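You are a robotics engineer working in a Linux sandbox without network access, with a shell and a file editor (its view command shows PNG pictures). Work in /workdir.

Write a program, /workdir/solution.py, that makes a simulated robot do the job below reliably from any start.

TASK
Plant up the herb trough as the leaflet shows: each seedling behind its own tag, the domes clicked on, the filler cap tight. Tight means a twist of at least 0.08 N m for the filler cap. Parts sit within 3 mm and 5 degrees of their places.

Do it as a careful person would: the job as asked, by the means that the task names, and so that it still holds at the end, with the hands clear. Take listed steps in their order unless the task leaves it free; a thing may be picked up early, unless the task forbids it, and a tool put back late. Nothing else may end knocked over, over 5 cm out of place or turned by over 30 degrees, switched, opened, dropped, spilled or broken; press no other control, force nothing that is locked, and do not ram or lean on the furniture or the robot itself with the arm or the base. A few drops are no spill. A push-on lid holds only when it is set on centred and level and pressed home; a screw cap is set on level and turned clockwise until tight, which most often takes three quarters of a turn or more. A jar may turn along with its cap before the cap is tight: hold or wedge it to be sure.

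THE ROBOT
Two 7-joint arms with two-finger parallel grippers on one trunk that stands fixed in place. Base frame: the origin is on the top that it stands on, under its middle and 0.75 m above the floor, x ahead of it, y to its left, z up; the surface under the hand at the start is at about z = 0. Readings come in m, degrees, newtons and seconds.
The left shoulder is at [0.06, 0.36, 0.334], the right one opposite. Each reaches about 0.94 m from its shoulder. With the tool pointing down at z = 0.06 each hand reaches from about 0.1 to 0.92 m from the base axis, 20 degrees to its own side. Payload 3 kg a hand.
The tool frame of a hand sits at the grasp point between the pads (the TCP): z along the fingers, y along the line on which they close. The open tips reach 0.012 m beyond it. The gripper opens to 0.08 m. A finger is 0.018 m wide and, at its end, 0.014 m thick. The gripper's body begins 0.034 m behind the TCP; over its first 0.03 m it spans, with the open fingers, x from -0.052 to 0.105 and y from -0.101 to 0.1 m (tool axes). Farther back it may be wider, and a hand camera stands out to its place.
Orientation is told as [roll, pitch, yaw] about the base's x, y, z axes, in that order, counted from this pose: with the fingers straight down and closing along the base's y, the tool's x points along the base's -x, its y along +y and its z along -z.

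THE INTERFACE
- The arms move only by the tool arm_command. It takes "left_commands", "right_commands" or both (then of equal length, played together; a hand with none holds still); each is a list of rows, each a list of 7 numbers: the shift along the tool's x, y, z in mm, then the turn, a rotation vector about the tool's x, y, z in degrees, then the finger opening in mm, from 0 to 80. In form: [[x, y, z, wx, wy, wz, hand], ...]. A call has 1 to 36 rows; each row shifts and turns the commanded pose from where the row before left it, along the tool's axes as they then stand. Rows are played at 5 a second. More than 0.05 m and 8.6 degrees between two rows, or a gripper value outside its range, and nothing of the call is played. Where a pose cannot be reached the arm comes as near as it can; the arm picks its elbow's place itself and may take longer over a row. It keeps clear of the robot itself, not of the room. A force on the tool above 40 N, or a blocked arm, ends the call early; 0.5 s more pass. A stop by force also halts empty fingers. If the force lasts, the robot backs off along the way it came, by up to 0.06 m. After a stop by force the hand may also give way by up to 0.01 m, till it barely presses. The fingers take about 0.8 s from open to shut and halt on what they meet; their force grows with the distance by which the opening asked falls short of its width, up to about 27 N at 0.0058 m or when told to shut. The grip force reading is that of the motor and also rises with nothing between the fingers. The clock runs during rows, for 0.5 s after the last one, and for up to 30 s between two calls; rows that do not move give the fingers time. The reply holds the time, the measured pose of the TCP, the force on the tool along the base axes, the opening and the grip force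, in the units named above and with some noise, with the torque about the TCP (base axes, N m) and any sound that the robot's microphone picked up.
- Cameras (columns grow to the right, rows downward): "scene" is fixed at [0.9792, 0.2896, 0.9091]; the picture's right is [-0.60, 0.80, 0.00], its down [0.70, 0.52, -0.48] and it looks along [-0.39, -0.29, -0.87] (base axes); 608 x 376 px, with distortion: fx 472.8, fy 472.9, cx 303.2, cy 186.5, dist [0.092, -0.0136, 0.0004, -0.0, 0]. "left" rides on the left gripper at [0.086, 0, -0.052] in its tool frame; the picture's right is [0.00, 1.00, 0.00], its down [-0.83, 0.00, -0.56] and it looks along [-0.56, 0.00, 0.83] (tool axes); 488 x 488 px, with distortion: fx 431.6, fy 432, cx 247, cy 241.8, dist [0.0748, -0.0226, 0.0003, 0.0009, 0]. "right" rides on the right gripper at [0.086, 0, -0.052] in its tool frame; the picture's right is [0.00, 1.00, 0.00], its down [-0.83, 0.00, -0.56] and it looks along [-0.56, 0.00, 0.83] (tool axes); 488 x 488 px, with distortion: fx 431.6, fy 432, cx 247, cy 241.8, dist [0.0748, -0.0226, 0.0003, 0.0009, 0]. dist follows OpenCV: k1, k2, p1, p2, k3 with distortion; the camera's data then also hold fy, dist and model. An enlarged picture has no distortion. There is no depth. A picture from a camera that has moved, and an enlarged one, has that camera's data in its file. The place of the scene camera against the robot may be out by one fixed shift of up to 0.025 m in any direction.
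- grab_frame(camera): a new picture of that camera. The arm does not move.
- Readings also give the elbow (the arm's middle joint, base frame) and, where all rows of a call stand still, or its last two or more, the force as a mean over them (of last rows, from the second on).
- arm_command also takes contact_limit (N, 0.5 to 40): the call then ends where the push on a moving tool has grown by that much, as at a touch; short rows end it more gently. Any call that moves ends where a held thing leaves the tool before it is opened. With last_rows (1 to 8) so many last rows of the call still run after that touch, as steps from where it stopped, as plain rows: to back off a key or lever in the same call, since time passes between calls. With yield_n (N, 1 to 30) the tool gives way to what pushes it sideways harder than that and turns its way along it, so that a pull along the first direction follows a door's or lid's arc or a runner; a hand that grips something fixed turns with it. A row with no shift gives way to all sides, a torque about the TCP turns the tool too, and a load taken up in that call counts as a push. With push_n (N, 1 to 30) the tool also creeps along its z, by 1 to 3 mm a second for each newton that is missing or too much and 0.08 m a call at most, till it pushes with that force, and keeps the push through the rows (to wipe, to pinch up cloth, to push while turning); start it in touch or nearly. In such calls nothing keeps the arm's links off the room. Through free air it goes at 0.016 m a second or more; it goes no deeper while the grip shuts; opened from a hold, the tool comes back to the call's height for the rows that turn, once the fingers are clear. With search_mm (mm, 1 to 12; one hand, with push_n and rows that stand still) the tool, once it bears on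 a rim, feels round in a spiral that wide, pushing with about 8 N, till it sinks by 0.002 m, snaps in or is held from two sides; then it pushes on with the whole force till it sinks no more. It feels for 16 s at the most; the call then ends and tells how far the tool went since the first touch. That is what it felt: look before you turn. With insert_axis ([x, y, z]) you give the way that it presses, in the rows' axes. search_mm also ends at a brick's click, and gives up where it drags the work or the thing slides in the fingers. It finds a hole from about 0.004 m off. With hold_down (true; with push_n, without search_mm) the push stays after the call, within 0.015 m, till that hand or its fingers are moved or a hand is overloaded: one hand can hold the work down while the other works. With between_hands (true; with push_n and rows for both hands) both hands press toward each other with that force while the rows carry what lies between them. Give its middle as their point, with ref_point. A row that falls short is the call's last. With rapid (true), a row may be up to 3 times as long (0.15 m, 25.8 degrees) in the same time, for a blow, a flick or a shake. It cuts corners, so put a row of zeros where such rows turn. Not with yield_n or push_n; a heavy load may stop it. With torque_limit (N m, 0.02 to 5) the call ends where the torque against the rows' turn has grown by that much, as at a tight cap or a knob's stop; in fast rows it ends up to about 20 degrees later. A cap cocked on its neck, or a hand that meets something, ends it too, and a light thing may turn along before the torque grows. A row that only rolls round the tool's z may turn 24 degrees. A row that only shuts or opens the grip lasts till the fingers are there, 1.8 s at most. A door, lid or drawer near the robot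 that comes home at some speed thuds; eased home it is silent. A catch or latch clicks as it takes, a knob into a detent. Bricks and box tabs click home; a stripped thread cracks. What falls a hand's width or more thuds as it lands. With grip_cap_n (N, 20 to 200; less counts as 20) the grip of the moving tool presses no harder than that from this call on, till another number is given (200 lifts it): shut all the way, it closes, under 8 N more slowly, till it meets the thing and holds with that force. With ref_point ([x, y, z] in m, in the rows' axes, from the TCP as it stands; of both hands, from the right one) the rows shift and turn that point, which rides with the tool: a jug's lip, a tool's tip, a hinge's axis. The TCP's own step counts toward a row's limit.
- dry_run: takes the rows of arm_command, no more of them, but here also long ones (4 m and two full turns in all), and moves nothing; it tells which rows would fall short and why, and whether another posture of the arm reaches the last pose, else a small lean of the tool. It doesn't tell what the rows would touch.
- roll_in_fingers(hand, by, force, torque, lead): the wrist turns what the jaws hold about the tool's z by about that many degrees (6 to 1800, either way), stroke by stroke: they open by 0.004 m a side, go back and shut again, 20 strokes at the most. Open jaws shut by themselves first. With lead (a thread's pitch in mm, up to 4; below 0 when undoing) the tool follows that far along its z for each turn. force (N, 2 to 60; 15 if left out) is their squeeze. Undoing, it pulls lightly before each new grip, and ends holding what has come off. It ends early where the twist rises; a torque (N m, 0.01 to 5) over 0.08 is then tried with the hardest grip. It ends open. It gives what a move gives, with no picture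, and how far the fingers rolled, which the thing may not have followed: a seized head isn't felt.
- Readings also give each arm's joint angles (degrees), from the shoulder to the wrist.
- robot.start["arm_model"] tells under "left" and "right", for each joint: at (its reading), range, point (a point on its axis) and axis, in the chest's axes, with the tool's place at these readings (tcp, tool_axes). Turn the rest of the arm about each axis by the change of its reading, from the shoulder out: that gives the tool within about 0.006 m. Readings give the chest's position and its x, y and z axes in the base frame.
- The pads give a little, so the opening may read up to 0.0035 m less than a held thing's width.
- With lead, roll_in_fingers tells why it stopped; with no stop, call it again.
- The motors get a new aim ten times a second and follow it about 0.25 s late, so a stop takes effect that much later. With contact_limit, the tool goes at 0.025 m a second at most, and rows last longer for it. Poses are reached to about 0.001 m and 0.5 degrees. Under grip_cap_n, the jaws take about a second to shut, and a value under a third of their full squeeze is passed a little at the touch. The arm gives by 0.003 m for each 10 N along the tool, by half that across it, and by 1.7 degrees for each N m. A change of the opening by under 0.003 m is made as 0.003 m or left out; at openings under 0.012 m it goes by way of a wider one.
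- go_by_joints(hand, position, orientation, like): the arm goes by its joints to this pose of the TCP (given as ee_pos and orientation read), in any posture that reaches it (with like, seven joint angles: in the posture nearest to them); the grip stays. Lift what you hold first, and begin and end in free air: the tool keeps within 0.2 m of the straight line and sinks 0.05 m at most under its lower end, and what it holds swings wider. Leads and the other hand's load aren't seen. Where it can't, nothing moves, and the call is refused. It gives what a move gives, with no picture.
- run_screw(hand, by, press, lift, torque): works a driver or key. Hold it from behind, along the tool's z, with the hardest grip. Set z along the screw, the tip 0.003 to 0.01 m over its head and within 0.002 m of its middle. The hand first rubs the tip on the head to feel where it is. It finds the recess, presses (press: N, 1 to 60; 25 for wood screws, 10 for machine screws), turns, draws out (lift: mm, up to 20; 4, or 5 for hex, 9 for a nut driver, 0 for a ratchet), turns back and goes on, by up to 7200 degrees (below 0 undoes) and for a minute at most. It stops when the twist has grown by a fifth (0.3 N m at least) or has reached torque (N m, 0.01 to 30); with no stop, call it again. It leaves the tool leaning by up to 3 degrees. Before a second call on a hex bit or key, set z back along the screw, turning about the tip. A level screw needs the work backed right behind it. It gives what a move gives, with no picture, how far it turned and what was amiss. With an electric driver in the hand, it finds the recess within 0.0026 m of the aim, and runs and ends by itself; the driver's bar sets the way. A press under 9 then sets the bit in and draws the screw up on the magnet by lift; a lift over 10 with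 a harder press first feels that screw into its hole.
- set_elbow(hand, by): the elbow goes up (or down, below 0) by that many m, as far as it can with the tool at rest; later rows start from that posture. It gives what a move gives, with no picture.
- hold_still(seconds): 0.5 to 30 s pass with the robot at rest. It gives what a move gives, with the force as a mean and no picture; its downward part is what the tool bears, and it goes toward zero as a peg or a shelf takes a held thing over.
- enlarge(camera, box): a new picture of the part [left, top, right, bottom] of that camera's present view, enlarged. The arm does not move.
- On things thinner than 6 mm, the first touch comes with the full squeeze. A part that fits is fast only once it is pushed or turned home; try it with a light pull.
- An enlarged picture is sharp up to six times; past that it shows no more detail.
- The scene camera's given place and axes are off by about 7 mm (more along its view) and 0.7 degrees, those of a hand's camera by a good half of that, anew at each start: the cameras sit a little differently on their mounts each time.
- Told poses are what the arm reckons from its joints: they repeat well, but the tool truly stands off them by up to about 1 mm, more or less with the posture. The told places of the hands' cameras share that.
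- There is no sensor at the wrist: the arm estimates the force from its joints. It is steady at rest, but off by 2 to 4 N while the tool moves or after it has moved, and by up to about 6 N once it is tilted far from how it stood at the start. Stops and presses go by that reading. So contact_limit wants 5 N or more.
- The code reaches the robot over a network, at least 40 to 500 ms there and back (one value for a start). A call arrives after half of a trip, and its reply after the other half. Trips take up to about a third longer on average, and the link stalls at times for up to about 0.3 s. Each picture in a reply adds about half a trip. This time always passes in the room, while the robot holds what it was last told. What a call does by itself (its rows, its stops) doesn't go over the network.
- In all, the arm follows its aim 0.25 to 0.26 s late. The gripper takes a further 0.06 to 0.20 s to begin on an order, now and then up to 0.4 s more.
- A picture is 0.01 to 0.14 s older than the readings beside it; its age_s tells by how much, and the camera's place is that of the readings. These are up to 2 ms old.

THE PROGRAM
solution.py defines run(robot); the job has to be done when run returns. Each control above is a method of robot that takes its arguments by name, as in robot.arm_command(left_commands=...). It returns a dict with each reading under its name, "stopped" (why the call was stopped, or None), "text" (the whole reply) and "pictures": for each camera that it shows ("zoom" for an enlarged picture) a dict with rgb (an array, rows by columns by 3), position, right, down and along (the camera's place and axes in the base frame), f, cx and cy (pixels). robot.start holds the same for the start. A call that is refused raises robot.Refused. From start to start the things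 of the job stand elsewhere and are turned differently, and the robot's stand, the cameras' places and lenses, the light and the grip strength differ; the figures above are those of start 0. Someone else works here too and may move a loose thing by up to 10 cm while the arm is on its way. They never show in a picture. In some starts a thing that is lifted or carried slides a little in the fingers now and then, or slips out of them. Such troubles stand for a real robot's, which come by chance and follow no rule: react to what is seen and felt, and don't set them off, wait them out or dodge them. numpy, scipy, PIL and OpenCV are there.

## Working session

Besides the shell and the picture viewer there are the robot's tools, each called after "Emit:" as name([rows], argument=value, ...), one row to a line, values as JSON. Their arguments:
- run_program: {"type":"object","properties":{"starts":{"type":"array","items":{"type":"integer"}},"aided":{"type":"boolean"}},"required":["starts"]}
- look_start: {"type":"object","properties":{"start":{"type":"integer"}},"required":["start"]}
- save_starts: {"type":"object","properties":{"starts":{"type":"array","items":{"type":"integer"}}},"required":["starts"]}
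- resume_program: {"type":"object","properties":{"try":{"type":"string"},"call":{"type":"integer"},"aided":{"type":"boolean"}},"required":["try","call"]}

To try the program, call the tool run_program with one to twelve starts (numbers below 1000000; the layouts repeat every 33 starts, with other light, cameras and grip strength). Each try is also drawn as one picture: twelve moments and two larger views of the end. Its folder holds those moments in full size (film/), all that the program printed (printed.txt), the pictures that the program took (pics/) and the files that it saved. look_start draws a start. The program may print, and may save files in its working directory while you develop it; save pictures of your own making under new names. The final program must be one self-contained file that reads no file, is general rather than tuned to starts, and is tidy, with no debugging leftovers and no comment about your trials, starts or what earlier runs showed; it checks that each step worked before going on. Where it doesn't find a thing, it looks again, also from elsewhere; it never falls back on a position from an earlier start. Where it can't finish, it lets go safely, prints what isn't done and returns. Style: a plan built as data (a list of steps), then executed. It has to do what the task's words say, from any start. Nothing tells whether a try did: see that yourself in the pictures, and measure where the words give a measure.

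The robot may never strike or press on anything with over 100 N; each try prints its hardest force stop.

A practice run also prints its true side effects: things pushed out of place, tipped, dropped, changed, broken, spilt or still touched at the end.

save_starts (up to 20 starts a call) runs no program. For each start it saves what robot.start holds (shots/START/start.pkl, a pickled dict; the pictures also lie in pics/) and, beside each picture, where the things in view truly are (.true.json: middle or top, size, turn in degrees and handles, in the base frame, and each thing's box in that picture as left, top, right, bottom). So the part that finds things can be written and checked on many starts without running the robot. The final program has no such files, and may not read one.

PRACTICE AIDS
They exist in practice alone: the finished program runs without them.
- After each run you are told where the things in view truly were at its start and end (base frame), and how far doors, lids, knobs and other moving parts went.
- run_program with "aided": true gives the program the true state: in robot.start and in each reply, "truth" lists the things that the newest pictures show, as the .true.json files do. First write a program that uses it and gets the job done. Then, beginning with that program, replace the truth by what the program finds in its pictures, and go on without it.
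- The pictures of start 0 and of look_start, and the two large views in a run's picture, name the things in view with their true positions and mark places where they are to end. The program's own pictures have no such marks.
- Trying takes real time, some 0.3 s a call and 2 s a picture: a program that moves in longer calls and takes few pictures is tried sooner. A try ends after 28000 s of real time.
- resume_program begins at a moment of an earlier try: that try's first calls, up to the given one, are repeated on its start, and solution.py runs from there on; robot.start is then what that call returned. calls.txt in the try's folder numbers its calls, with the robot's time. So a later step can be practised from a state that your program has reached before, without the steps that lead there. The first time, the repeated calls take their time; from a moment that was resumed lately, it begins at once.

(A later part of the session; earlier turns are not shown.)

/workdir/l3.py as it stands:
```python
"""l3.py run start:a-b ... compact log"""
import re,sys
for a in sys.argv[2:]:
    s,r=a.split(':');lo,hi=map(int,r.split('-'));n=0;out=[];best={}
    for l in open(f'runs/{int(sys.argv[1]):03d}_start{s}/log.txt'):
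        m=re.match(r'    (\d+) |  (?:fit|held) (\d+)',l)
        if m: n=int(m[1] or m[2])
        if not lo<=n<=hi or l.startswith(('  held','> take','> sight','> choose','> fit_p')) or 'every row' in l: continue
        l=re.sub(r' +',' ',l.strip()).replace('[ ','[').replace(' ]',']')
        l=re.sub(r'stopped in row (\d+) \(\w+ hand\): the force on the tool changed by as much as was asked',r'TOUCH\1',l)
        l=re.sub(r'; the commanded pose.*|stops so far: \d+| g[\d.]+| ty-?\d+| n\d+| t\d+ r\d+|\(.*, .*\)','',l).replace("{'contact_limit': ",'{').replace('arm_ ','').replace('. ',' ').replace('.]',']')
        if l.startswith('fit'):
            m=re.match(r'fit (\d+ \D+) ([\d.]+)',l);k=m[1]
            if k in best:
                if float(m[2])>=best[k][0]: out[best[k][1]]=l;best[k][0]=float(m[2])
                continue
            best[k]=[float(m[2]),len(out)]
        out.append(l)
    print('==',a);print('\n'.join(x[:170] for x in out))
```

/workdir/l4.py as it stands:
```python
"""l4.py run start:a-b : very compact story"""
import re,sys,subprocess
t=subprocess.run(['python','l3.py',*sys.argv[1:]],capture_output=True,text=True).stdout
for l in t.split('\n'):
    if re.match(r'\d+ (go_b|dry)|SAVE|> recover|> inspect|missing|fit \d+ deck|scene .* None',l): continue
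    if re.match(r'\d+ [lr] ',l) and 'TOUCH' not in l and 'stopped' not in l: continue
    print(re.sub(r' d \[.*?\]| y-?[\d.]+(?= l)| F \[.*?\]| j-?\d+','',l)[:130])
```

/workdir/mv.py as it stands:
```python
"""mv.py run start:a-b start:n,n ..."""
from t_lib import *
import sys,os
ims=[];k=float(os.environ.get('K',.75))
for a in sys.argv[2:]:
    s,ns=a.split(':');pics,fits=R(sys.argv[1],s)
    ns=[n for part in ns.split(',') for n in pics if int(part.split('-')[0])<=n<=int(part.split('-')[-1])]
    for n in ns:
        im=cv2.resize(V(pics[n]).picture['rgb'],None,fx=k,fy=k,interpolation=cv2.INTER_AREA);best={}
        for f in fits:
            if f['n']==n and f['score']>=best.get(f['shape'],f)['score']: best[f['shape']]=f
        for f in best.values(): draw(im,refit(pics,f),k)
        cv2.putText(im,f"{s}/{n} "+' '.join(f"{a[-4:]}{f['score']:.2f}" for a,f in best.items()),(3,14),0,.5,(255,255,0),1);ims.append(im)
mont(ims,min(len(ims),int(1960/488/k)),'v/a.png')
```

Emit:
run_program(starts=[1,8,2,29,3,21,23,25,26], aided=true)

```text
start 1: the program ran to its end; ended at 311 s after 120 calls; force stops 0; side effects: none; picture: runs/041_start1/film.png
truly, at the start (base frame, m): herb trough middle [0.511, -0.012, 0.031], turned 94.0 degrees; pot deck middle [0.495, -0.427, 0.025], turned 17.0 degrees; wick pot middle [0.666, -0.019, 0.027], turned -61.0 degrees; basil seedling middle [0.539, 0.303, 0.036], turned 81.0 degrees; basil tag middle [0.632, 0.374, 0.025], turned 81.0 degrees; wick pot middle [0.535, -0.285, 0.032], turned 95.0 degrees; chive seedling middle [0.546, 0.395, 0.038], turned -113.0 degrees; chive tag middle [0.605, 0.206, 0.025], turned 81.0 degrees; wick pot middle [0.449, -0.279, 0.032], turned 68.0 degrees; red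 kale seedling middle [0.526, 0.219, 0.035], turned 81.0 degrees; red kale tag middle [0.618, 0.29, 0.025], turned 81.0 degrees; filler cap middle [0.529, -0.217, 0.013], turned 95.0 degrees; clear dome middle [0.432, 0.234, 0.047], turned 81.0 degrees; clear dome middle [0.445, 0.318, 0.047], turned 81.0 degrees; clear dome middle [0.459, 0.402, 0.047], turned 81.0 degrees; parts tray middle [0.529, 0.304, 0.012], turned 81.0 degrees
truly, at the end (base frame, m): herb trough middle [0.511, -0.012, 0.031], turned 94.0 degrees; pot deck middle [0.511, -0.012, 0.067], turned 94.0 degrees; wick pot middle [0.666, -0.019, 0.027], turned -61.0 degrees; basil seedling middle [0.539, 0.303, 0.036], turned 81.0 degrees; basil tag middle [0.632, 0.374, 0.025], turned 81.0 degrees; wick pot middle [0.535, -0.285, 0.032], turned 95.0 degrees; chive seedling middle [0.546, 0.395, 0.038], turned -113.0 degrees; chive tag middle [0.605, 0.206, 0.025], turned 81.0 degrees; wick pot middle [0.449, -0.279, 0.032], turned 68.0 degrees; red kale seedling middle [0.526, 0.219, 0.035], turned 81.0 degrees; red kale tag middle [0.618, 0.29, 0.025], turned 81.0 degrees; filler cap middle [0.529, -0.217, 0.013], turned 95.0 degrees; clear dome middle [0.432, 0.234, 0.047], turned 81.0 degrees; clear dome middle [0.445, 0.318, 0.047], turned 81.0 degrees; clear dome middle [0.459, 0.402, 0.047], turned 81.0 degrees; orange walking shorts middle [0.259, 0.672, 0.028], its own corners (two of the hem, then the upper outer ends) [[0.222, 0.696, 0.001], [0.229, 0.602, 0.001], [0.215, 0.589, 0.044], [0.194, 0.715, 0.011]], the middle of its top edge [0.249, 0.589, 0.051], 22% lying open
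37 DEV DROP 0 0.77
38 deck: dropped
83 deck: the hand met something on its way to the deck
120 All done.

start 8: the program ran to its end; ended at 315 s after 108 calls; force stops 0; side effects: none; picture: runs/041_start8/film.png
truly, at the start (base frame, m): herb trough middle [0.544, -0.035, 0.031], turned 80.0 degrees; pot deck middle [0.442, -0.47, 0.023], turned -162.0 degrees; wick pot middle [0.627, -0.305, 0.032], turned -111.0 degrees; basil seedling middle [0.566, 0.293, 0.036], turned 93.0 degrees; basil tag middle [0.642, 0.381, 0.025], turned 93.0 degrees; wick pot middle [0.532, -0.309, 0.032], turned 82.0 degrees; chive seedling middle [0.562, 0.378, 0.038], turned 93.0 degrees; chive tag middle [0.649, 0.211, 0.025], turned 93.0 degrees; wick pot middle [0.443, -0.296, 0.032], turned 82.0 degrees; red kale seedling middle [0.569, 0.208, 0.035], turned 93.0 degrees; red kale tag middle [0.646, 0.296, 0.025], turned 93.0 degrees; filler cap middle [0.542, -0.24, 0.013], turned 82.0 degrees; clear dome middle [0.475, 0.204, 0.047], turned 93.0 degrees; clear dome middle [0.471, 0.289, 0.047], turned 93.0 degrees; clear dome middle [0.467, 0.373, 0.047], turned 93.0 degrees; herb trough leaflet middle [0.231, -0.054, 0.133], turned 80.0 degrees
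truly, at the end (base frame, m): herb trough middle [0.545, -0.035, 0.031], turned 81.0 degrees; pot deck middle [0.545, -0.034, 0.067], turned 81.0 degrees; wick pot middle [0.627, -0.305, 0.032], turned -111.0 degrees; basil seedling middle [0.566, 0.293, 0.036], turned 93.0 degrees; wick pot middle [0.532, -0.309, 0.032], turned 82.0 degrees; chive seedling middle [0.562, 0.378, 0.038], turned 93.0 degrees; chive tag middle [0.649, 0.211, 0.025], turned 93.0 degrees; wick pot middle [0.443, -0.296, 0.032], turned 82.0 degrees; red kale seedling middle [0.569, 0.208, 0.035], turned 93.0 degrees; filler cap middle [0.542, -0.24, 0.013], turned 82.0 degrees; clear dome middle [0.475, 0.204, 0.047], turned 93.0 degrees; clear dome middle [0.471, 0.289, 0.047], turned 93.0 degrees; clear dome middle [0.467, 0.373, 0.047], turned 93.0 degrees; orange walking shorts middle [0.29, 0.642, 0.028], its own corners (two of the hem, then the upper outer ends) [[0.254, 0.667, 0.001], [0.258, 0.573, 0.001], [0.244, 0.56, 0.044], [0.227, 0.688, 0.011]], the middle of its top edge [0.278, 0.56, 0.051], 22% lying open; folded shorts middle [0.566, 0.667, 0.024], turned 88.0 degrees; folded shorts middle [0.586, 0.681, 0.008], turned 86.0 degrees
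38 DEV DROP 0 0.87
39 deck: dropped
108 All done.

start 2: the program ran to its end; ended at 302 s after 112 calls; force stops 0; side effects: none; picture: runs/041_start2/film.png
truly, at the start (base frame, m): herb trough middle [0.494, -0.006, 0.031], turned 97.0 degrees; pot deck middle [0.473, -0.361, 0.024], turned -83.0 degrees; wick pot middle [0.68, -0.277, 0.032], turned -96.0 degrees; basil seedling middle [0.498, 0.3, 0.036], turned 93.0 degrees; basil tag middle [0.574, 0.388, 0.025], turned 93.0 degrees; wick pot middle [0.567, -0.268, 0.032], turned 97.0 degrees; chive seedling middle [0.494, 0.384, 0.038], turned 93.0 degrees; chive tag middle [0.582, 0.218, 0.025], turned 93.0 degrees; wick pot middle [0.372, -0.133, 0.027], turned -108.0 degrees; red kale seedling middle [0.502, 0.215, 0.035], turned 93.0 degrees; red kale tag middle [0.578, 0.303, 0.025], turned 93.0 degrees; filler cap middle [0.558, -0.199, 0.013], turned 97.0 degrees; clear dome middle [0.407, 0.21, 0.047], turned 93.0 degrees; clear dome middle [0.403, 0.295, 0.047], turned 93.0 degrees; clear dome middle [0.4, 0.38, 0.047], turned 93.0 degrees; parts tray middle [0.488, 0.299, 0.012], turned 93.0 degrees
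truly, at the end (base frame, m): herb trough middle [0.494, -0.006, 0.031], turned 97.0 degrees; pot deck middle [0.495, -0.007, 0.067], turned 97.0 degrees; wick pot middle [0.68, -0.277, 0.032], turned -96.0 degrees; basil seedling middle [0.498, 0.3, 0.036], turned 93.0 degrees; basil tag middle [0.574, 0.388, 0.025], turned 93.0 degrees; wick pot middle [0.567, -0.268, 0.032], turned 97.0 degrees; chive seedling middle [0.494, 0.384, 0.038], turned 93.0 degrees; chive tag middle [0.582, 0.218, 0.025], turned 93.0 degrees; wick pot middle [0.372, -0.133, 0.027], turned -108.0 degrees; red kale seedling middle [0.502, 0.215, 0.035], turned 93.0 degrees; red kale tag middle [0.578, 0.303, 0.025], turned 93.0 degrees; filler cap middle [0.558, -0.199, 0.013], turned 97.0 degrees; clear dome middle [0.407, 0.21, 0.047], turned 93.0 degrees; clear dome middle [0.403, 0.295, 0.047], turned 93.0 degrees; clear dome middle [0.4, 0.38, 0.047], turned 93.0 degrees; folded shorts middle [0.435, 0.703, 0.024], turned 98.0 degrees
47 DEV DROP 0 0.71
48 deck: dropped
112 All done.

start 29: the program ran to its end; ended at 310 s after 108 calls; force stops 0; side effects: none; picture: runs/041_start29/film.png
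truly, at the start (base frame, m): herb trough middle [0.541, -0.044, 0.031], turned 98.0 degrees; pot deck middle [0.585, -0.413, 0.025], turned -177.0 degrees; wick pot middle [0.487, -0.254, 0.032], turned 41.0 degrees; basil seedling middle [0.534, 0.279, 0.036], turned 91.0 degrees; basil tag middle [0.613, 0.365, 0.025], turned 91.0 degrees; chive seedling middle [0.533, 0.364, 0.038], turned 91.0 degrees; chive tag middle [0.615, 0.195, 0.025], turned 91.0 degrees; wick pot middle [0.487, -0.539, 0.027], turned 109.0 degrees; red kale seedling middle [0.535, 0.194, 0.035], turned 91.0 degrees; red kale tag middle [0.614, 0.28, 0.025], turned 91.0 degrees; clear dome middle [0.44, 0.192, 0.047], turned 91.0 degrees; clear dome middle [0.422, 0.273, 0.034], turned 180.0 degrees; clear dome middle [0.438, 0.362, 0.047], turned 91.0 degrees; parts tray middle [0.524, 0.279, 0.012], turned 91.0 degrees; folded shorts middle [0.52, 0.67, 0.024], turned 94.0 degrees; folded shorts middle [0.538, 0.686, 0.008], turned 91.0 degrees
truly, at the end (base frame, m): herb trough middle [0.541, -0.044, 0.031], turned 98.0 degrees; pot deck middle [0.542, -0.044, 0.067], turned 99.0 degrees; wick pot middle [0.487, -0.254, 0.032], turned 41.0 degrees; basil seedling middle [0.534, 0.279, 0.036], turned 91.0 degrees; basil tag middle [0.613, 0.365, 0.025], turned 91.0 degrees; wick pot middle [0.58, -0.308, 0.032], turned 93.0 degrees; chive seedling middle [0.533, 0.364, 0.038], turned 91.0 degrees; chive tag middle [0.615, 0.195, 0.025], turned 91.0 degrees; wick pot middle [0.487, -0.539, 0.027], turned 109.0 degrees; red kale seedling middle [0.535, 0.194, 0.035], turned 91.0 degrees; red kale tag middle [0.614, 0.28, 0.025], turned 91.0 degrees; filler cap middle [0.517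, 0.061, 0.069], turned 69.0 degrees; clear dome middle [0.44, 0.192, 0.047], turned 91.0 degrees; clear dome middle [0.422, 0.273, 0.034], turned 180.0 degrees; clear dome middle [0.438, 0.362, 0.047], turned 91.0 degrees; orange walking shorts middle [0.248, 0.619, 0.028], its own corners (two of the hem, then the upper outer ends) [[0.209, 0.64, 0.001], [0.222, 0.546, 0.001], [0.209, 0.533, 0.044], [0.18, 0.658, 0.011]], the middle of its top edge [0.243, 0.535, 0.051], 22% lying open
108 All done.

start 3: the program ran to its end; ended at 358 s after 131 calls; force stops 0; side effects: none; picture: runs/041_start3/film.png
truly, at the start (base frame, m): herb trough middle [0.456, -0.047, 0.031], turned 84.0 degrees; pot deck middle [0.484, -0.424, 0.025], turned -177.0 degrees; wick pot middle [0.574, -0.235, 0.032], turned 152.0 degrees; basil seedling middle [0.523, 0.258, 0.036], turned 82.0 degrees; basil tag middle [0.615, 0.331, 0.025], turned 82.0 degrees; wick pot middle [0.478, -0.318, 0.032], turned 93.0 degrees; chive seedling middle [0.536, 0.343, 0.038], turned 82.0 degrees; chive tag middle [0.59, 0.163, 0.025], turned 82.0 degrees; wick pot middle [0.384, -0.311, 0.032], turned -94.0 degrees; red kale seedling middle [0.511, 0.174, 0.035], turned 82.0 degrees; red kale tag middle [0.602, 0.247, 0.025], turned 82.0 degrees; filler cap middle [0.459, -0.249, 0.013], turned 128.0 degrees; clear dome middle [0.417, 0.188, 0.047], turned 82.0 degrees; clear dome middle [0.429, 0.272, 0.047], turned 82.0 degrees; clear dome middle [0.442, 0.356, 0.047], turned 82.0 degrees; parts tray middle [0.513, 0.26, 0.012], turned 82.0 degrees
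truly, at the end (base frame, m): herb trough middle [0.456, -0.047, 0.031], turned 84.0 degrees; pot deck middle [0.457, -0.047, 0.067], turned 84.0 degrees; wick pot middle [0.574, -0.235, 0.032], turned 152.0 degrees; basil seedling middle [0.523, 0.258, 0.036], turned 82.0 degrees; basil tag middle [0.615, 0.331, 0.025], turned 82.0 degrees; wick pot middle [0.478, -0.318, 0.032], turned 93.0 degrees; chive seedling middle [0.536, 0.343, 0.038], turned 82.0 degrees; chive tag middle [0.59, 0.163, 0.025], turned 82.0 degrees; wick pot middle [0.384, -0.311, 0.032], turned -94.0 degrees; red kale seedling middle [0.511, 0.174, 0.035], turned 82.0 degrees; red kale tag middle [0.602, 0.247, 0.025], turned 82.0 degrees; filler cap middle [0.459, 0.061, 0.069], turned 146.0 degrees; clear dome middle [0.417, 0.188, 0.047], turned 82.0 degrees; clear dome middle [0.429, 0.272, 0.047], turned 82.0 degrees; clear dome middle [0.442, 0.356, 0.047], turned 82.0 degrees; folded shorts middle [0.519, 0.672, 0.024], turned 89.0 degrees
37 deck: the deck has slipped out of the fingers
131 All done.

start 21: the program ran to its end; ended at 4302 s after 1514 calls; force stops 0; side effects: herb basil on the floor; picture: runs/041_start21/film.png
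truly, at the start (base frame, m): herb trough middle [0.513, -0.085, 0.031], turned 96.0 degrees; pot deck middle [0.46, -0.515, 0.024], turned 18.0 degrees; wick pot middle [0.651, -0.139, 0.027], turned -59.0 degrees; basil seedling middle [0.551, 0.232, 0.036], turned 90.0 degrees; basil tag middle [0.63, 0.317, 0.025], turned 90.0 degrees; wick pot middle [0.491, -0.355, 0.032], turned 84.0 degrees; chive seedling middle [0.55, 0.317, 0.038], turned 90.0 degrees; chive tag middle [0.631, 0.147, 0.025], turned 90.0 degrees; wick pot middle [0.209, -0.361, 0.027], turned 148.0 degrees; red kale seedling middle [0.551, 0.147, 0.035], turned 90.0 degrees; red kale tag middle [0.631, 0.232, 0.025], turned 90.0 degrees; filler cap middle [0.499, -0.287, 0.013], turned 84.0 degrees; clear dome middle [0.456, 0.146, 0.047], turned 90.0 degrees; clear dome middle [0.456, 0.231, 0.047], turned 90.0 degrees; clear dome middle [0.455, 0.316, 0.047], turned 90.0 degrees; parts tray middle [0.541, 0.232, 0.012], turned 90.0 degrees
truly, at the end (base frame, m): herb trough middle [0.513, -0.085, 0.031], turned 96.0 degrees; pot deck middle [0.512, -0.084, 0.067], turned 96.0 degrees; wick pot middle [0.514, -0.174, 0.048], turned -25.0 degrees; basil seedling middle [0.738, -0.093, -0.733], turned 66.0 degrees; wick pot middle [0.506, -0.104, 0.048], turned 136.0 degrees; chive seedling middle [0.506, -0.104, 0.081], turned 142.0 degrees; chive tag middle [0.631, 0.147, 0.025], turned 90.0 degrees; wick pot middle [0.499, -0.035, 0.048], turned 155.0 degrees; red kale seedling middle [0.611, 0.128, 0.021], turned 33.0 degrees; filler cap middle [0.5, -0.32, 0.013], turned 48.0 degrees; clear dome middle [0.506, -0.104, 0.105], turned 32.0 degrees; clear dome middle [0.514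, -0.174, 0.105], turned -116.0 degrees; clear dome middle [0.455, 0.316, 0.047], turned 90.0 degrees; orange walking shorts middle [0.309, 0.612, 0.028], its own corners (two of the hem, then the upper outer ends) [[0.275, 0.639, 0.001], [0.273, 0.544, 0.001], [0.257, 0.533, 0.044], [0.248, 0.661, 0.011]], the middle of its top edge [0.291, 0.53, 0.051], 22% lying open; folded shorts middle [0.586, 0.62, 0.024], turned 85.0 degrees; parts tray middle [0.487, -0.391, 0.007], turned 84.0 degrees
136 pot: stopped in row 14 (right hand): the held thing left the tool; the commanded pose is now the measured one
231 DEV DROP 5 0.69
232 basil seedling: dropped
304 basil seedling: the basil seedling is not to be seen
358 basil seedling: the basil seedling is not to be seen
412 basil seedling: the basil seedling is not to be seen
466 basil seedling: the basil seedling is not to be seen
466 FAILED 5
494 DEV DROP 6 0.55
495 chive seedling: dropped
612 DEV DROP 7 0.20
613 red kale seedling: dropped
778 red kale seedling: the red kale seedling is out of reach
939 red kale seedling: the red kale seedling is out of reach
1100 red kale seedling: the red kale seedling is out of reach
1261 red kale seedling: the red kale seedling is out of reach
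1262 FAILED 7
1276 DEV DROP 11 0.90
1277 dome: dropped
1379 DEV DROP 12 0.30
1380 dome: dropped
1514 All done.

start 23: the program ran to its end; ended at 2914 s after 1014 calls; force stops 0; side effects: none; picture: runs/041_start23/film.png
truly, at the start (base frame, m): herb trough middle [0.503, -0.065, 0.031], turned 97.0 degrees; pot deck middle [0.466, -0.524, 0.022], turned 25.0 degrees; wick pot middle [0.699, -0.204, 0.027], turned -81.0 degrees; basil seedling middle [0.554, 0.248, 0.036], turned 85.0 degrees; basil tag middle [0.641, 0.326, 0.025], turned 85.0 degrees; wick pot middle [0.483, -0.341, 0.032], turned 87.0 degrees; chive seedling middle [0.574, 0.343, 0.038], turned -173.0 degrees; chive tag middle [0.626, 0.157, 0.025], turned 85.0 degrees; wick pot middle [0.565, -0.316, 0.032], turned -168.0 degrees; red kale seedling middle [0.547, 0.164, 0.035], turned 85.0 degrees; red kale tag middle [0.634, 0.241, 0.025], turned 85.0 degrees; filler cap middle [0.487, -0.272, 0.013], turned 87.0 degrees; clear dome middle [0.452, 0.172, 0.047], turned 85.0 degrees; clear dome middle [0.459, 0.257, 0.047], turned 85.0 degrees; clear dome middle [0.467, 0.341, 0.047], turned 85.0 degrees; parts tray middle [0.544, 0.249, 0.012], turned 85.0 degrees
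truly, at the end (base frame, m): herb trough middle [0.503, -0.065, 0.031], turned 97.0 degrees; pot deck middle [0.502, -0.066, 0.067], turned 97.0 degrees; wick pot middle [0.505, -0.156, 0.048], turned -59.0 degrees; basil seedling middle [0.483, 0.096, 0.017], turned 88.0 degrees; basil tag middle [0.641, 0.326, 0.025], turned 85.0 degrees; wick pot middle [0.488, -0.016, 0.048], turned 144.0 degrees; chive seedling middle [0.496, -0.087, 0.081], turned 18.0 degrees; chive tag middle [0.626, 0.157, 0.025], turned 85.0 degrees; wick pot middle [0.496, -0.087, 0.048], turned -151.0 degrees; red kale seedling middle [0.488, -0.015, 0.078], turned 133.0 degrees; red kale tag middle [0.634, 0.241, 0.025], turned 85.0 degrees; filler cap middle [0.487, -0.272, 0.013], turned 87.0 degrees; clear dome middle [0.38, 0.007, 0.029], turned -172.0 degrees; clear dome middle [0.505, -0.156, 0.105], turned 71.0 degrees; clear dome middle [0.496, -0.087, 0.105], turned -21.0 degrees; orange walking shorts middle [0.313, 0.624, 0.028], its own corners (two of the hem, then the upper outer ends) [[0.278, 0.651, 0.001], [0.278, 0.556, 0.001], [0.263, 0.544, 0.044], [0.252, 0.672, 0.011]], the middle of its top edge [0.297, 0.542, 0.051], 22% lying open
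154 DEV DROP 5 0.43
155 basil seedling: dropped
277 basil seedling: the basil seedling is not to be seen
376 basil seedling: the basil seedling is not to be seen
482 basil seedling: the basil seedling is not to be seen
588 basil seedling: the basil seedling is not to be seen
588 FAILED 5
608 DEV DROP 6 0.72
609 chive seedling: dropped
729 red kale seedling: the red kale seedling is not where it was
757 DEV DROP 7 0.83
758 red kale seedling: dropped
840 DEV DROP 11 0.69
841 dome: dropped
865 dome: the dome is out of reach
908 DEV DROP 12 0.28
909 dome: dropped
1014 All done.

start 25: the program ran to its end; ended at 2229 s after 838 calls; force stops 0; side effects: herb chives broken; picture: runs/041_start25/film.png
truly, at the start (base frame, m): herb trough middle [0.525, -0.008, 0.031], turned 85.0 degrees; pot deck middle [0.497, -0.406, 0.025], turned 180.0 degrees; wick pot middle [0.655, -0.158, 0.027], turned -145.0 degrees; basil seedling middle [0.519, 0.312, 0.036], turned 89.0 degrees; basil tag middle [0.6, 0.396, 0.025], turned 89.0 degrees; wick pot middle [0.532, -0.277, 0.032], turned 88.0 degrees; chive seedling middle [0.522, 0.38, 0.038], turned 152.0 degrees; chive tag middle [0.599, 0.226, 0.025], turned 89.0 degrees; wick pot middle [0.412, -0.239, 0.032], turned 72.0 degrees; red kale seedling middle [0.533, 0.232, 0.035], turned -51.0 degrees; red kale tag middle [0.599, 0.311, 0.025], turned 89.0 degrees; filler cap middle [0.534, -0.208, 0.013], turned 88.0 degrees; clear dome middle [0.424, 0.228, 0.047], turned 89.0 degrees; clear dome middle [0.424, 0.313, 0.047], turned 89.0 degrees; clear dome middle [0.425, 0.398, 0.047], turned 89.0 degrees; herb trough leaflet middle [0.227, -0.037, 0.133], turned 87.0 degrees
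truly, at the end (base frame, m): herb trough middle [0.525, -0.008, 0.031], turned 85.0 degrees; pot deck middle [0.524, -0.008, 0.067], turned 85.0 degrees; wick pot middle [0.507, -0.097, 0.048], turned 162.0 degrees; basil seedling middle [0.508, -0.097, 0.079], turned 106.0 degrees; basil tag middle [0.6, 0.396, 0.025], turned 89.0 degrees; wick pot middle [0.521, 0.043, 0.048], turned 151.0 degrees; chive seedling middle [0.514, -0.026, 0.081], turned -16.0 degrees; chive tag middle [0.599, 0.226, 0.025], turned 89.0 degrees; wick pot middle [0.514, -0.027, 0.048], turned 112.0 degrees; red kale seedling middle [0.522, 0.043, 0.078], turned 166.0 degrees; red kale tag middle [0.599, 0.311, 0.025], turned 89.0 degrees; filler cap middle [0.548, -0.234, 0.013], turned 105.0 degrees; clear dome middle [0.479, 0.263, 0.047], turned 6.0 degrees; clear dome middle [0.507, -0.097, 0.105], turned -20.0 degrees; clear dome middle [0.514, -0.027, 0.105], turned 19.0 degrees; folded shorts middle [0.515, 0.705, 0.024], turned 91.0 degrees
145 DEV DROP 5 0.75
146 basil seedling: dropped
236 DEV DROP 6 0.12
237 chive seedling: dropped
408 DEV DROP 7 0.80
409 red kale seedling: dropped
445 red kale seedling: stopped in row 2 (right hand): the held thing left the tool; the commanded pose is now the measured one
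549 red kale seedling: the red kale seedling has slipped out of the fingers
650 DEV DROP 11 0.57
651 dome: dropped
674 dome: the dome is out of reach
722 DEV DROP 12 0.45
723 dome: dropped
753 dome: the fingers did not close on the dome
838 All done.

start 26: the program ran to its end; ended at 1620 s after 673 calls; force stops 0; side effects: none; picture: runs/041_start26/film.png
truly, at the start (base frame, m): herb trough middle [0.525, -0.067, 0.031], turned 88.0 degrees; pot deck middle [0.5, -0.483, 0.025], turned 21.0 degrees; wick pot middle [0.636, -0.346, 0.032], turned 93.0 degrees; basil seedling middle [0.562, 0.261, 0.036], turned 81.0 degrees; basil tag middle [0.655, 0.332, 0.025], turned 81.0 degrees; wick pot middle [0.546, -0.35, 0.032], turned 93.0 degrees; chive seedling middle [0.56, 0.338, 0.038], turned -21.0 degrees; chive tag middle [0.627, 0.164, 0.025], turned 81.0 degrees; wick pot middle [0.438, -0.299, 0.032], turned 58.0 degrees; red kale seedling middle [0.548, 0.177, 0.035], turned 81.0 degrees; red kale tag middle [0.641, 0.248, 0.025], turned 81.0 degrees; filler cap middle [0.526, -0.271, 0.013], turned -57.0 degrees; clear dome middle [0.455, 0.193, 0.047], turned 81.0 degrees; clear dome middle [0.468, 0.277, 0.047], turned 81.0 degrees; clear dome middle [0.482, 0.361, 0.047], turned 81.0 degrees; parts tray middle [0.552, 0.263, 0.012], turned 81.0 degrees
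truly, at the end (base frame, m): herb trough middle [0.525, -0.067, 0.031], turned 88.0 degrees; pot deck middle [0.525, -0.067, 0.067], turned 88.0 degrees; wick pot middle [0.518, -0.017, 0.048], turned 104.0 degrees; basil seedling middle [0.514, -0.156, 0.079], turned -80.0 degrees; basil tag middle [0.655, 0.332, 0.025], turned 81.0 degrees; wick pot middle [0.516, -0.086, 0.048], turned 112.0 degrees; chive seedling middle [0.516, -0.085, 0.081], turned -39.0 degrees; chive tag middle [0.627, 0.164, 0.025], turned 81.0 degrees; wick pot middle [0.514, -0.157, 0.048], turned 95.0 degrees; red kale seedling middle [0.518, -0.017, 0.078], turned -133.0 degrees; red kale tag middle [0.641, 0.248, 0.025], turned 81.0 degrees; filler cap middle [0.527, -0.271, 0.013], turned -57.0 degrees; clear dome middle [0.441, -0.05, 0.029], turned 172.0 degrees; clear dome middle [0.514, -0.157, 0.105], turned 70.0 degrees; clear dome middle [0.516, -0.086, 0.105], turned 77.0 degrees; orange walking shorts middle [0.269, 0.609, 0.028], its own corners (two of the hem, then the upper outer ends) [[0.231, 0.632, 0.001], [0.24, 0.538, 0.001], [0.226, 0.525, 0.044], [0.203, 0.652, 0.011]], the middle of its top edge [0.26, 0.526, 0.051], 22% lying open
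144 DEV DROP 5 0.32
145 basil seedling: dropped
261 DEV DROP 6 0.53
262 chive seedling: dropped
460 DEV DROP 7 0.15
461 red kale seedling: dropped
547 DEV DROP 11 0.54
548 dome: dropped
566 dome: the dome is out of reach
608 DEV DROP 12 0.38
609 dome: dropped
673 All done.
```

```bash
cd /workdir; python l4.py 41 23:154-277 | head -70
```

```text
== 23:154-277
fit 154 pinched 0.94 0.73 [552.5 248.7 48.8] l[0.9 0.7] ERR [0.9 -0.8 0.3] tt0
> set_in left basil seedling
PRINT DEV DROP 5 0.43
PRINT basil seedling: dropped
fit 157 pinched 0.23 0.86 [504.5 -155.4 147.4] l[0.2 -0.1] ERR [21.5 -251.5 161.9] tt90
fit 169 basil seedling 0.65 0.36 [505.7 -172.4 50.2] l[-35.9 -0.5] ERR [22.4 -249.9 58.7] tt90
scene basil seedling [505.5 100.7 28.5] l[-4.6 -78.1]
scene basil seedling [504.8 104.4 55.1] l[-5.3 -114]
fit 214 basil seedling 0.27 1.00 [486.7 78.8 15.7] l[-71.7 -22.4] ERR [-5.4 11.9 6.8] tt90
PRINT basil seedling: the basil seedling is not to be seen
```

```bash
cd /workdir && python l4.py 41 25:236-392 | head -90
```

```text
== 25:236-392
fit 236 pinched 1.00 0.72 [521 379.5 50.4] l[0.2 0.1] ERR [0 -0.6 -1.1] tt0
> set_in left chive seedling
PRINT DEV DROP 6 0.12
PRINT chive seedling: dropped
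fit 239 pinched 0.23 0.83 [513.8 -27.6 153.6] l[0.2 -0.1] ERR [4.7 70.3 106.1] tt0
fit 251 basil seedling 0.76 0.36 [524.4 -38.3 49.5] l[-23.5 -21.9] ERR [3.9 71.9 -2.8] tt0
scene chive seedling [506.6 373.6 27.7] l[-23.5 89.3]
fit 272 basil seedling 0.94 1.00 [507 373.9 21.6] l[-22.7 87] ERR [-1.5 -1.1 0.7] tt90
> make_room chive seedling
> pick left chive seedling at8 lean90
fit 283 basil seedling 0.98 1.00 [506.8 374.4 21.5] l[-21.8 85.5] ERR [-1.7 -0.9 1.5] tt90
fit 285 basil seedling 0.99 1.00 [507 374.4 21.9] l[-21.9 86.2] ERR [-1.5 -0.9 1.5] tt90
fit 296 pinched 0.90 0.43 [507.2 374.7 67.1] l[-22.7 86.1] ERR [-1.4 -0.2 0.6] tt90
> set_down left
fit 300 pinched 0.93 0.43 [467.8 -296.1 56.8] l[-44.8 -78.1] ERR [0.5 -1.4 0.7] tt91
fit 302 pinched 0.92 0.43 [468 -295.6 31.9] l[-44.8 -78.2] ERR [0.7 -1.9 0.9] tt91
304 l 16 {6} [451.1 -286.5 25] [0.2 0.1 -30.2] w30.0 TOUCH15
scene chive seedling [467.3 -295.5 23.8] l[-46.3 -79.1]
fit 311 basil seedling 0.91 1.00 [467.4 -295.4 21.6] l[-45.7 -78.3] ERR [1.2 -0.5 0.2] tt90
> pick right chive seedling at8 lean105
fit 321 basil seedling 0.82 1.00 [467.8 -295.8 22.4] l[-45.9 -78.9] ERR [1.6 -1 0.8] tt90
fit 323 basil seedling 0.74 1.00 [467.3 -295.7 21.6] l[-45.5 -77.8] ERR [1.1 -0.8 0.6] tt90
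fit 332 pinched 0.85 0.47 [466.7 -294.8 65.2] l[-44.5 -75.8] ERR [1.5 -0.8 1.3] tt90
> hand_over right
fit 334 pinched 0.88 0.48 [520.9 -187.4 238.5] l[-52.4 -0.3] ERR [0.8 -1.5 -0.3] tt52
fit 338 basil seedling 1.00 0.66 [521 -187.2 238.8] l[-52.5 -2.3] ERR [-0.1 -1.2 -0] tt52
fit 341 basil seedling 0.98 0.66 [521.2 -187.2 238.8] l[-52.4 -3.3] ERR [-0.4 -1.3 -0] tt52
fit 352 pinched 1.00 0.72 [520.9 -187.2 238.2] l[-52.8 -3.2] ERR [-0.7 -1.2 -0.8] tt53
> put_back left
> set_down left
fit 357 pinched 1.00 0.68 [639.3 -59.4 41.3] l[0.1 -0.1] ERR [0.2 -0.5 -0.2] tt3
fit 359 pinched 1.00 0.68 [640.7 -60.5 15.5] l[0.3 0] ERR [0.7 -0.7 -1] tt2
scene chive seedling [640.7 -60.2 0.8] l[0.2 -0.6]
> pick right chive seedling at28.5 lean0
fit 371 basil seedling 1.00 1.00 [640.2 -60.3 0] l[0.1 0.4] ERR [-0.5 -0.3 -1.5] tt0
fit 373 basil seedling 0.89 1.00 [640.4 -60.4 -0.1] l[0.1 0.5] ERR [-0.4 -0.4 -1.6] tt0
377 r 3 [639.8 -59.9 41] [0.1 0 163.8] w30.8 stopped in row 3 (right hand): the held thing left the tool
fit 381 pinched 0.98 0.75 [640.2 -60.5 45.4] l[-0.1 0.1] ERR [0.2 -0.5 -1.1] tt0
> set_in right chive seedling
fit 383 pinched 0.97 0.75 [516.2 -27.1 99.8] l[-0.1 0.1] ERR [0.2 -1.1 -1.7] tt0
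fit 383 pot 0.91 0.67 [514.9 -27.9 21.9] l[-0 -0] ERR [0.8 -0.9 0.4] tt0
fit 385 pinched 1.00 0.75 [514.3 -27.6 79.3] l[-0.1 0.3] ERR [0.5 -0.6 -1.2] tt0
fit 385 pot 0.88 0.56 [514.5 -27.5 21.9] l[-0 -0] ERR [0.5 -0.5 0.4] tt0
> check_seated right chive seedling chive seedling
fit 389 basil seedling 0.72 0.36 [514.8 -27.1 48.5] l[-0.2 0.2] ERR [-0.1 0.1 -1] tt0
STEP 7 red kale seedling call 389
```

```bash
cd /workdir && grep -E "^    (22[5-9]|23[0-7]|28[6-9]|29[0-9]|30[0-5]|32[4-9]|33[0-3]|34[2-9]|35[0-9]|36[0-2]|37[4-9]|38[0-8]) arm" runs/041_start25/log.txt | sed -E 's/ +/ /g; s/\[[^]]*\] \[[^]]*\] F/F/' | cut -c1-150; cat t_t.py; grep -i -n "broken" runs/041_start25/*.txt | head
```

```text
 226 arm_ l 8 {'contact_limit': 8} F [-0.1 2.1 1. ] w48.1 g0.1 j4 
 228 arm_ l 7 {'contact_limit': 8} F [2. 1.7 4.3] w48.1 g0.0 j4 
 229 arm_ l 1 F [1.8 1.9 4.4] w35.9 g0.0 j4 
 230 arm_ l 1 F [1.8 1.7 4.6] w32.3 g1.1 j4 
 231 arm_ l 1 F [1.8 1.8 4.4] w36.3 g0.1 j4 
 232 arm_ l 1 F [1.8 1.9 4.8] w30.6 g2.2 j4 
 233 arm_ l 3 F [2.2 1.8 5. ] w30.4 g1.7 j4 
 234 arm_ l 6 {'contact_limit': 30} F [0.5 2.1 0. ] w30.4 g1.6 j5 
 235 arm_ l 3 F [ 1.3 0.8 -0.5] w30.4 g2.1 j6 
 237 arm_ l 33 F [0.2 4. 0.1] w31.4 g0.1 j8 
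 286 arm_ l 6 {'contact_limit': 8} F [0.4 1.5 2.9] w46.0 g0.1 j1 
 287 arm_ l 1 F [1.1 1.4 2.5] w35.9 g0.1 j2 
 288 arm_ l 1 F [1.2 1.6 2.6] w32.7 g2.0 j2 
 289 arm_ l 1 F [1.1 1.7 2.6] w35.5 g0.1 j2 
 290 arm_ l 1 F [1.2 1.5 2.9] w32.1 g0.8 j2 
 291 arm_ l 1 F [1.2 1.4 2.6] w35.9 g0.1 j2 
 292 arm_ l 1 F [1.2 1.3 2.9] w30.2 g2.3 j2 
 293 arm_ l 3 F [1.4 1.4 2.9] w30.2 g1.9 j2 
 294 arm_ l 6 {'contact_limit': 30} F [ 1. 2.4 -1.9] w30.2 g2.6 j3 
 295 arm_ l 3 F [ 1.5 1.5 -1.9] w30.2 g2.2 j4 
 297 arm_ l 36 F [0.1 3.8 1.2] w30.2 g1.7 j7 
 298 arm_ l 11 F [-0.1 1.6 1.2] w30.2 g2.0 j5 
 299 arm_ l 2 F [-1.3 1.8 -1.1] w30.2 g2.2 j5 
 301 arm_ l 3 F [1.6 0.7 1.2] w30.2 g2.3 j5 
 303 arm_ l 2 F [1.2 0.9 0.4] w30.2 g2.3 j5 
 304 arm_ l 16 {'contact_limit': 6} F [-0.7 2.6 2.1] w30.0 g1.9 j5 stopped in row 15 (left hand): the force on the tool changed by as much as was aske
 305 arm_ l 3 F [-0.8 2.6 2.4] w41.0 g0.1 j5 
 324 arm_ r 7 {'contact_limit': 8} F [ 0.9 -2.5 0.2] w46.0 g0.0 j-5 
 325 arm_ r 1 F [ 1. -2.5 0.1] w35.9 g0.0 j-5 
 326 arm_ r 1 F [ 0.9 -2.6 0.3] w32.3 g0.8 j-5 
 327 arm_ r 1 F [ 0.9 -2.6 0.2] w36.3 g0.1 j-5 
 328 arm_ r 1 F [ 1.1 -2.6 0.5] w30.2 g1.8 j-5 
 329 arm_ r 3 F [ 1. -2.7 0.4] w30.2 g1.9 j-5 
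 330 arm_ r 6 {'contact_limit': 30} F [ 0.8 -2. 0.8] w30.2 g2.2 j-6 
 331 arm_ r 3 F [ 0.8 -1.6 1. ] w30.2 g2.4 j-7 
 333 arm_ r 24 F [ 0.2 -1.7 -0.9] w30.2 g2.4 j-5 
 342 arm_ l 7 {'contact_limit': 8} F [-0.7 5.1 2.8] w48.1 g0.0 j20 
 343 arm_ l 1 F [-0.5 5.1 2.7] w36.1 g0.2 j20 
 344 arm_ l 1 F [-0.8 4.8 3. ] w32.7 g1.8 j20 
 345 arm_ l 1 F [-0.4 5. 2.6] w35.5 g0.0 j20 
 346 arm_ l 1 F [-0.5 4.9 2.7] w32.1 g2.3 j20 
 347 arm_ l 1 F [-0.5 5. 2.7] w36.1 g0.0 j20 
 348 arm_ l 1 F [-0.5 5.1 2.6] w30.8 g3.3 j20 
 349 arm_ l 3 F [-0.3 5. 2.7] w30.6 g2.6 j20 
 350 arm_ r 3 F [ 0. -1.8 0. ] w45.6 g0.1 j-5 
 351 arm_ r 5 F [-0.2 -0.1 0.1] w45.6 g0.0 j-10 
 353 arm_ r 32 F [ 3. -0.8 0.1] w45.6 g0.1 j-3 
 355 arm_ l 36 F [0.5 2.7 3. ] w30.0 g1.4 j11 
 356 arm_ l 13 F [1. 3.8 0.4] w30.0 g1.2 j10 
 358 arm_ l 3 F [0.4 3.4 0.4] w30.0 g1.6 j10 
 360 arm_ l 2 F [-0.2 1.6 1.6] w30.0 g1.5 j10 
 361 arm_ l 17 {'contact_limit': 6} F [0.1 2.1 2.3] w30.0 g1.8 j10 
 362 arm_ l 3 F [0.2 1.2 1.8] w41.0 g0.1 j10 
 374 arm_ r 6 {'contact_limit': 8} F [ 1. -1.7 2.2] w47.7 g0.0 j41 
 375 arm_ r 1 F [ 1.1 -1.8 2.3] w35.5 g0.0 j41 
 376 arm_ r 1 F [ 1.1 -1.7 2.4] w30.2 g1.6 j41 
 377 arm_ r 3 F [ 1.1 -1.6 2.5] w30.8 g1.3 j41 stopped in row 3 (right hand): the held thing left the tool; the commanded pose is now the measured one
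 378 arm_ r 3 F [ 1.1 -1.6 2.6] w30.8 g1.3 j41 
 379 arm_ r 6 {'contact_limit': 30} F [ 1.6 -0.5 -0.2] w30.8 g1.0 j42 
 380 arm_ r 3 F [-0.1 -1.3 -0.9] w30.8 g1.2 j44 
 382 arm_ r 21 F [ 1.6 -0.2 -0.2] w30.8 g0.8 j41 
 384 arm_ r 3 F [ 2.3 -0.9 -0.5] w30.8 g1.5 j39 
 386 arm_ r 12 {'contact_limit': 6} F [ 0.8 -2.2 -0.6] w30.8 g1.3 j36 
 387 arm_ r 3 F [ 0.9 -2.1 -0.4] w40.7 g0.1 j36 
 388 arm_ r 4 F [ 3.4 -1.9 -0.8] w40.7 g0.1 j41 
"""t_t.py run start word a b : true places over time"""
from t_lib import *
import sys
run,s,w,a,b=sys.argv[1:6];pics,_=R(run,s);seen=[]
for n,e in pics.items():
    for t in e['truth']:
        c=np.array(t['centre'])*1000
        if w in t['name'] and all(norm(c-o)>3 for o in seen):
            seen.append(c)
            if int(a)<=n<=int(b): print(n,t['name'],c.round(),t['tilt'],round(t['yaw']))
```

```bash
cd /workdir && printf 'def run(robot):\n    robot.hold_still(seconds=0.5)\n' > solution.py; K=.6 python mv.py 41 23:205-216; python t_t.py 41 23 "basil seed" 0 600
```

```text
3 basil seedling [554. 248.  36.] 0 85
154 basil seedling [552. 249.  80.] 0 78
157 basil seedling [483.  96.  17.] 90 88
```

Emit:
resume_program(try="041_start25", call=282)

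```text
start 25: the program ran to its end; ended at 740 s after 1 calls; force stops 0; side effects: none; picture: runs/042_start25/film.png
truly, at the start (base frame, m): herb trough middle [0.525, -0.008, 0.031], turned 85.0 degrees; pot deck middle [0.497, -0.406, 0.025], turned 180.0 degrees; wick pot middle [0.655, -0.158, 0.027], turned -145.0 degrees; basil seedling middle [0.519, 0.312, 0.036], turned 89.0 degrees; basil tag middle [0.6, 0.396, 0.025], turned 89.0 degrees; wick pot middle [0.532, -0.277, 0.032], turned 88.0 degrees; chive seedling middle [0.522, 0.38, 0.038], turned 152.0 degrees; chive tag middle [0.599, 0.226, 0.025], turned 89.0 degrees; wick pot middle [0.412, -0.239, 0.032], turned 72.0 degrees; red kale seedling middle [0.533, 0.232, 0.035], turned -51.0 degrees; red kale tag middle [0.599, 0.311, 0.025], turned 89.0 degrees; filler cap middle [0.534, -0.208, 0.013], turned 88.0 degrees; clear dome middle [0.424, 0.228, 0.047], turned 89.0 degrees; clear dome middle [0.424, 0.313, 0.047], turned 89.0 degrees; clear dome middle [0.425, 0.398, 0.047], turned 89.0 degrees; herb trough leaflet middle [0.227, -0.037, 0.133], turned 87.0 degrees
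truly, at the end (base frame, m): herb trough middle [0.525, -0.008, 0.031], turned 85.0 degrees; pot deck middle [0.525, -0.009, 0.067], turned 84.0 degrees; wick pot middle [0.508, -0.098, 0.048], turned 161.0 degrees; basil seedling middle [0.509, -0.098, 0.079], turned 106.0 degrees; basil tag middle [0.6, 0.396, 0.025], turned 89.0 degrees; wick pot middle [0.522, 0.041, 0.048], turned 155.0 degrees; chive seedling middle [0.539, 0.383, 0.021], turned 104.0 degrees; chive tag middle [0.599, 0.226, 0.025], turned 89.0 degrees; wick pot middle [0.514, -0.027, 0.048], turned 113.0 degrees; red kale seedling middle [0.533, 0.232, 0.035], turned -51.0 degrees; red kale tag middle [0.599, 0.311, 0.025], turned 89.0 degrees; filler cap middle [0.534, -0.208, 0.013], turned 88.0 degrees; clear dome middle [0.424, 0.228, 0.047], turned 89.0 degrees; clear dome middle [0.424, 0.313, 0.047], turned 89.0 degrees; clear dome middle [0.425, 0.398, 0.047], turned 89.0 degrees; parts tray middle [0.51, 0.312, 0.012], turned 89.0 degrees
```

View /workdir/v/a.png

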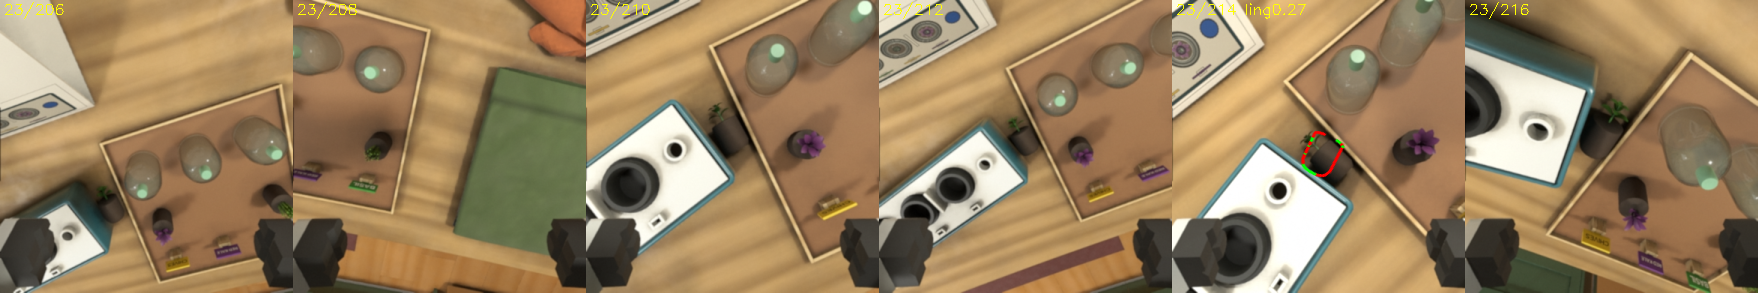

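Emit:
resume_program(try="041_start25", call=355)

```text
start 25: the program ran to its end; ended at 908 s after 1 calls; force stops 0; side effects: herb chives is still touched; picture: runs/043_start25/film.png
truly, at the start (base frame, m): herb trough middle [0.525, -0.008, 0.031], turned 85.0 degrees; pot deck middle [0.497, -0.406, 0.025], turned 180.0 degrees; wick pot middle [0.655, -0.158, 0.027], turned -145.0 degrees; basil seedling middle [0.519, 0.312, 0.036], turned 89.0 degrees; basil tag middle [0.6, 0.396, 0.025], turned 89.0 degrees; wick pot middle [0.532, -0.277, 0.032], turned 88.0 degrees; chive seedling middle [0.522, 0.38, 0.038], turned 152.0 degrees; chive tag middle [0.599, 0.226, 0.025], turned 89.0 degrees; wick pot middle [0.412, -0.239, 0.032], turned 72.0 degrees; red kale seedling middle [0.533, 0.232, 0.035], turned -51.0 degrees; red kale tag middle [0.599, 0.311, 0.025], turned 89.0 degrees; filler cap middle [0.534, -0.208, 0.013], turned 88.0 degrees; clear dome middle [0.424, 0.228, 0.047], turned 89.0 degrees; clear dome middle [0.424, 0.313, 0.047], turned 89.0 degrees; clear dome middle [0.425, 0.398, 0.047], turned 89.0 degrees; herb trough leaflet middle [0.227, -0.037, 0.133], turned 87.0 degrees
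truly, at the end (base frame, m): herb trough middle [0.525, -0.008, 0.031], turned 85.0 degrees; pot deck middle [0.525, -0.009, 0.067], turned 84.0 degrees; wick pot middle [0.508, -0.098, 0.048], turned 161.0 degrees; basil seedling middle [0.509, -0.098, 0.079], turned 106.0 degrees; basil tag middle [0.6, 0.396, 0.025], turned 89.0 degrees; chive seedling middle [0.624, -0.073, 0.098], turned 88.0 degrees; chive tag middle [0.599, 0.226, 0.025], turned 89.0 degrees; red kale seedling middle [0.533, 0.232, 0.035], turned -51.0 degrees; red kale tag middle [0.599, 0.311, 0.025], turned 89.0 degrees; filler cap middle [0.534, -0.208, 0.013], turned 88.0 degrees; clear dome middle [0.424, 0.228, 0.047], turned 89.0 degrees; clear dome middle [0.424, 0.313, 0.047], turned 89.0 degrees; clear dome middle [0.425, 0.398, 0.047], turned 89.0 degrees; parts tray middle [0.531, -0.313, 0.007], turned 88.0 degrees; herb trough leaflet middle [0.227, -0.037, 0.133], turned 87.0 degrees; parts tray middle [0.51, 0.312, 0.012], turned 89.0 degrees
```

Emit:
resume_program(try="041_start25", call=407)

```text
start 25: the program ran to its end; ended at 1018 s after 1 calls; force stops 0; side effects: herb kale is still touched; picture: runs/044_start25/film.png
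truly, at the start (base frame, m): herb trough middle [0.525, -0.008, 0.031], turned 85.0 degrees; pot deck middle [0.497, -0.406, 0.025], turned 180.0 degrees; wick pot middle [0.655, -0.158, 0.027], turned -145.0 degrees; basil seedling middle [0.519, 0.312, 0.036], turned 89.0 degrees; basil tag middle [0.6, 0.396, 0.025], turned 89.0 degrees; wick pot middle [0.532, -0.277, 0.032], turned 88.0 degrees; chive seedling middle [0.522, 0.38, 0.038], turned 152.0 degrees; chive tag middle [0.599, 0.226, 0.025], turned 89.0 degrees; wick pot middle [0.412, -0.239, 0.032], turned 72.0 degrees; red kale seedling middle [0.533, 0.232, 0.035], turned -51.0 degrees; red kale tag middle [0.599, 0.311, 0.025], turned 89.0 degrees; filler cap middle [0.534, -0.208, 0.013], turned 88.0 degrees; clear dome middle [0.424, 0.228, 0.047], turned 89.0 degrees; clear dome middle [0.424, 0.313, 0.047], turned 89.0 degrees; clear dome middle [0.425, 0.398, 0.047], turned 89.0 degrees; herb trough leaflet middle [0.227, -0.037, 0.133], turned 87.0 degrees
truly, at the end (base frame, m): herb trough middle [0.525, -0.008, 0.031], turned 85.0 degrees; pot deck middle [0.525, -0.009, 0.067], turned 84.0 degrees; wick pot middle [0.508, -0.098, 0.048], turned 161.0 degrees; basil seedling middle [0.509, -0.098, 0.079], turned 106.0 degrees; basil tag middle [0.6, 0.396, 0.025], turned 89.0 degrees; wick pot middle [0.522, 0.041, 0.048], turned 155.0 degrees; chive seedling middle [0.515, -0.027, 0.081], turned -16.0 degrees; chive tag middle [0.599, 0.226, 0.025], turned 89.0 degrees; wick pot middle [0.514, -0.027, 0.048], turned 113.0 degrees; red kale tag middle [0.599, 0.311, 0.025], turned 89.0 degrees; filler cap middle [0.534, -0.208, 0.013], turned 88.0 degrees; clear dome middle [0.424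, 0.228, 0.047], turned 89.0 degrees; clear dome middle [0.425, 0.398, 0.047], turned 89.0 degrees; parts tray middle [0.51, 0.312, 0.012], turned 89.0 degrees; herb trough leaflet middle [0.227, -0.037, 0.133], turned 87.0 degrees
```

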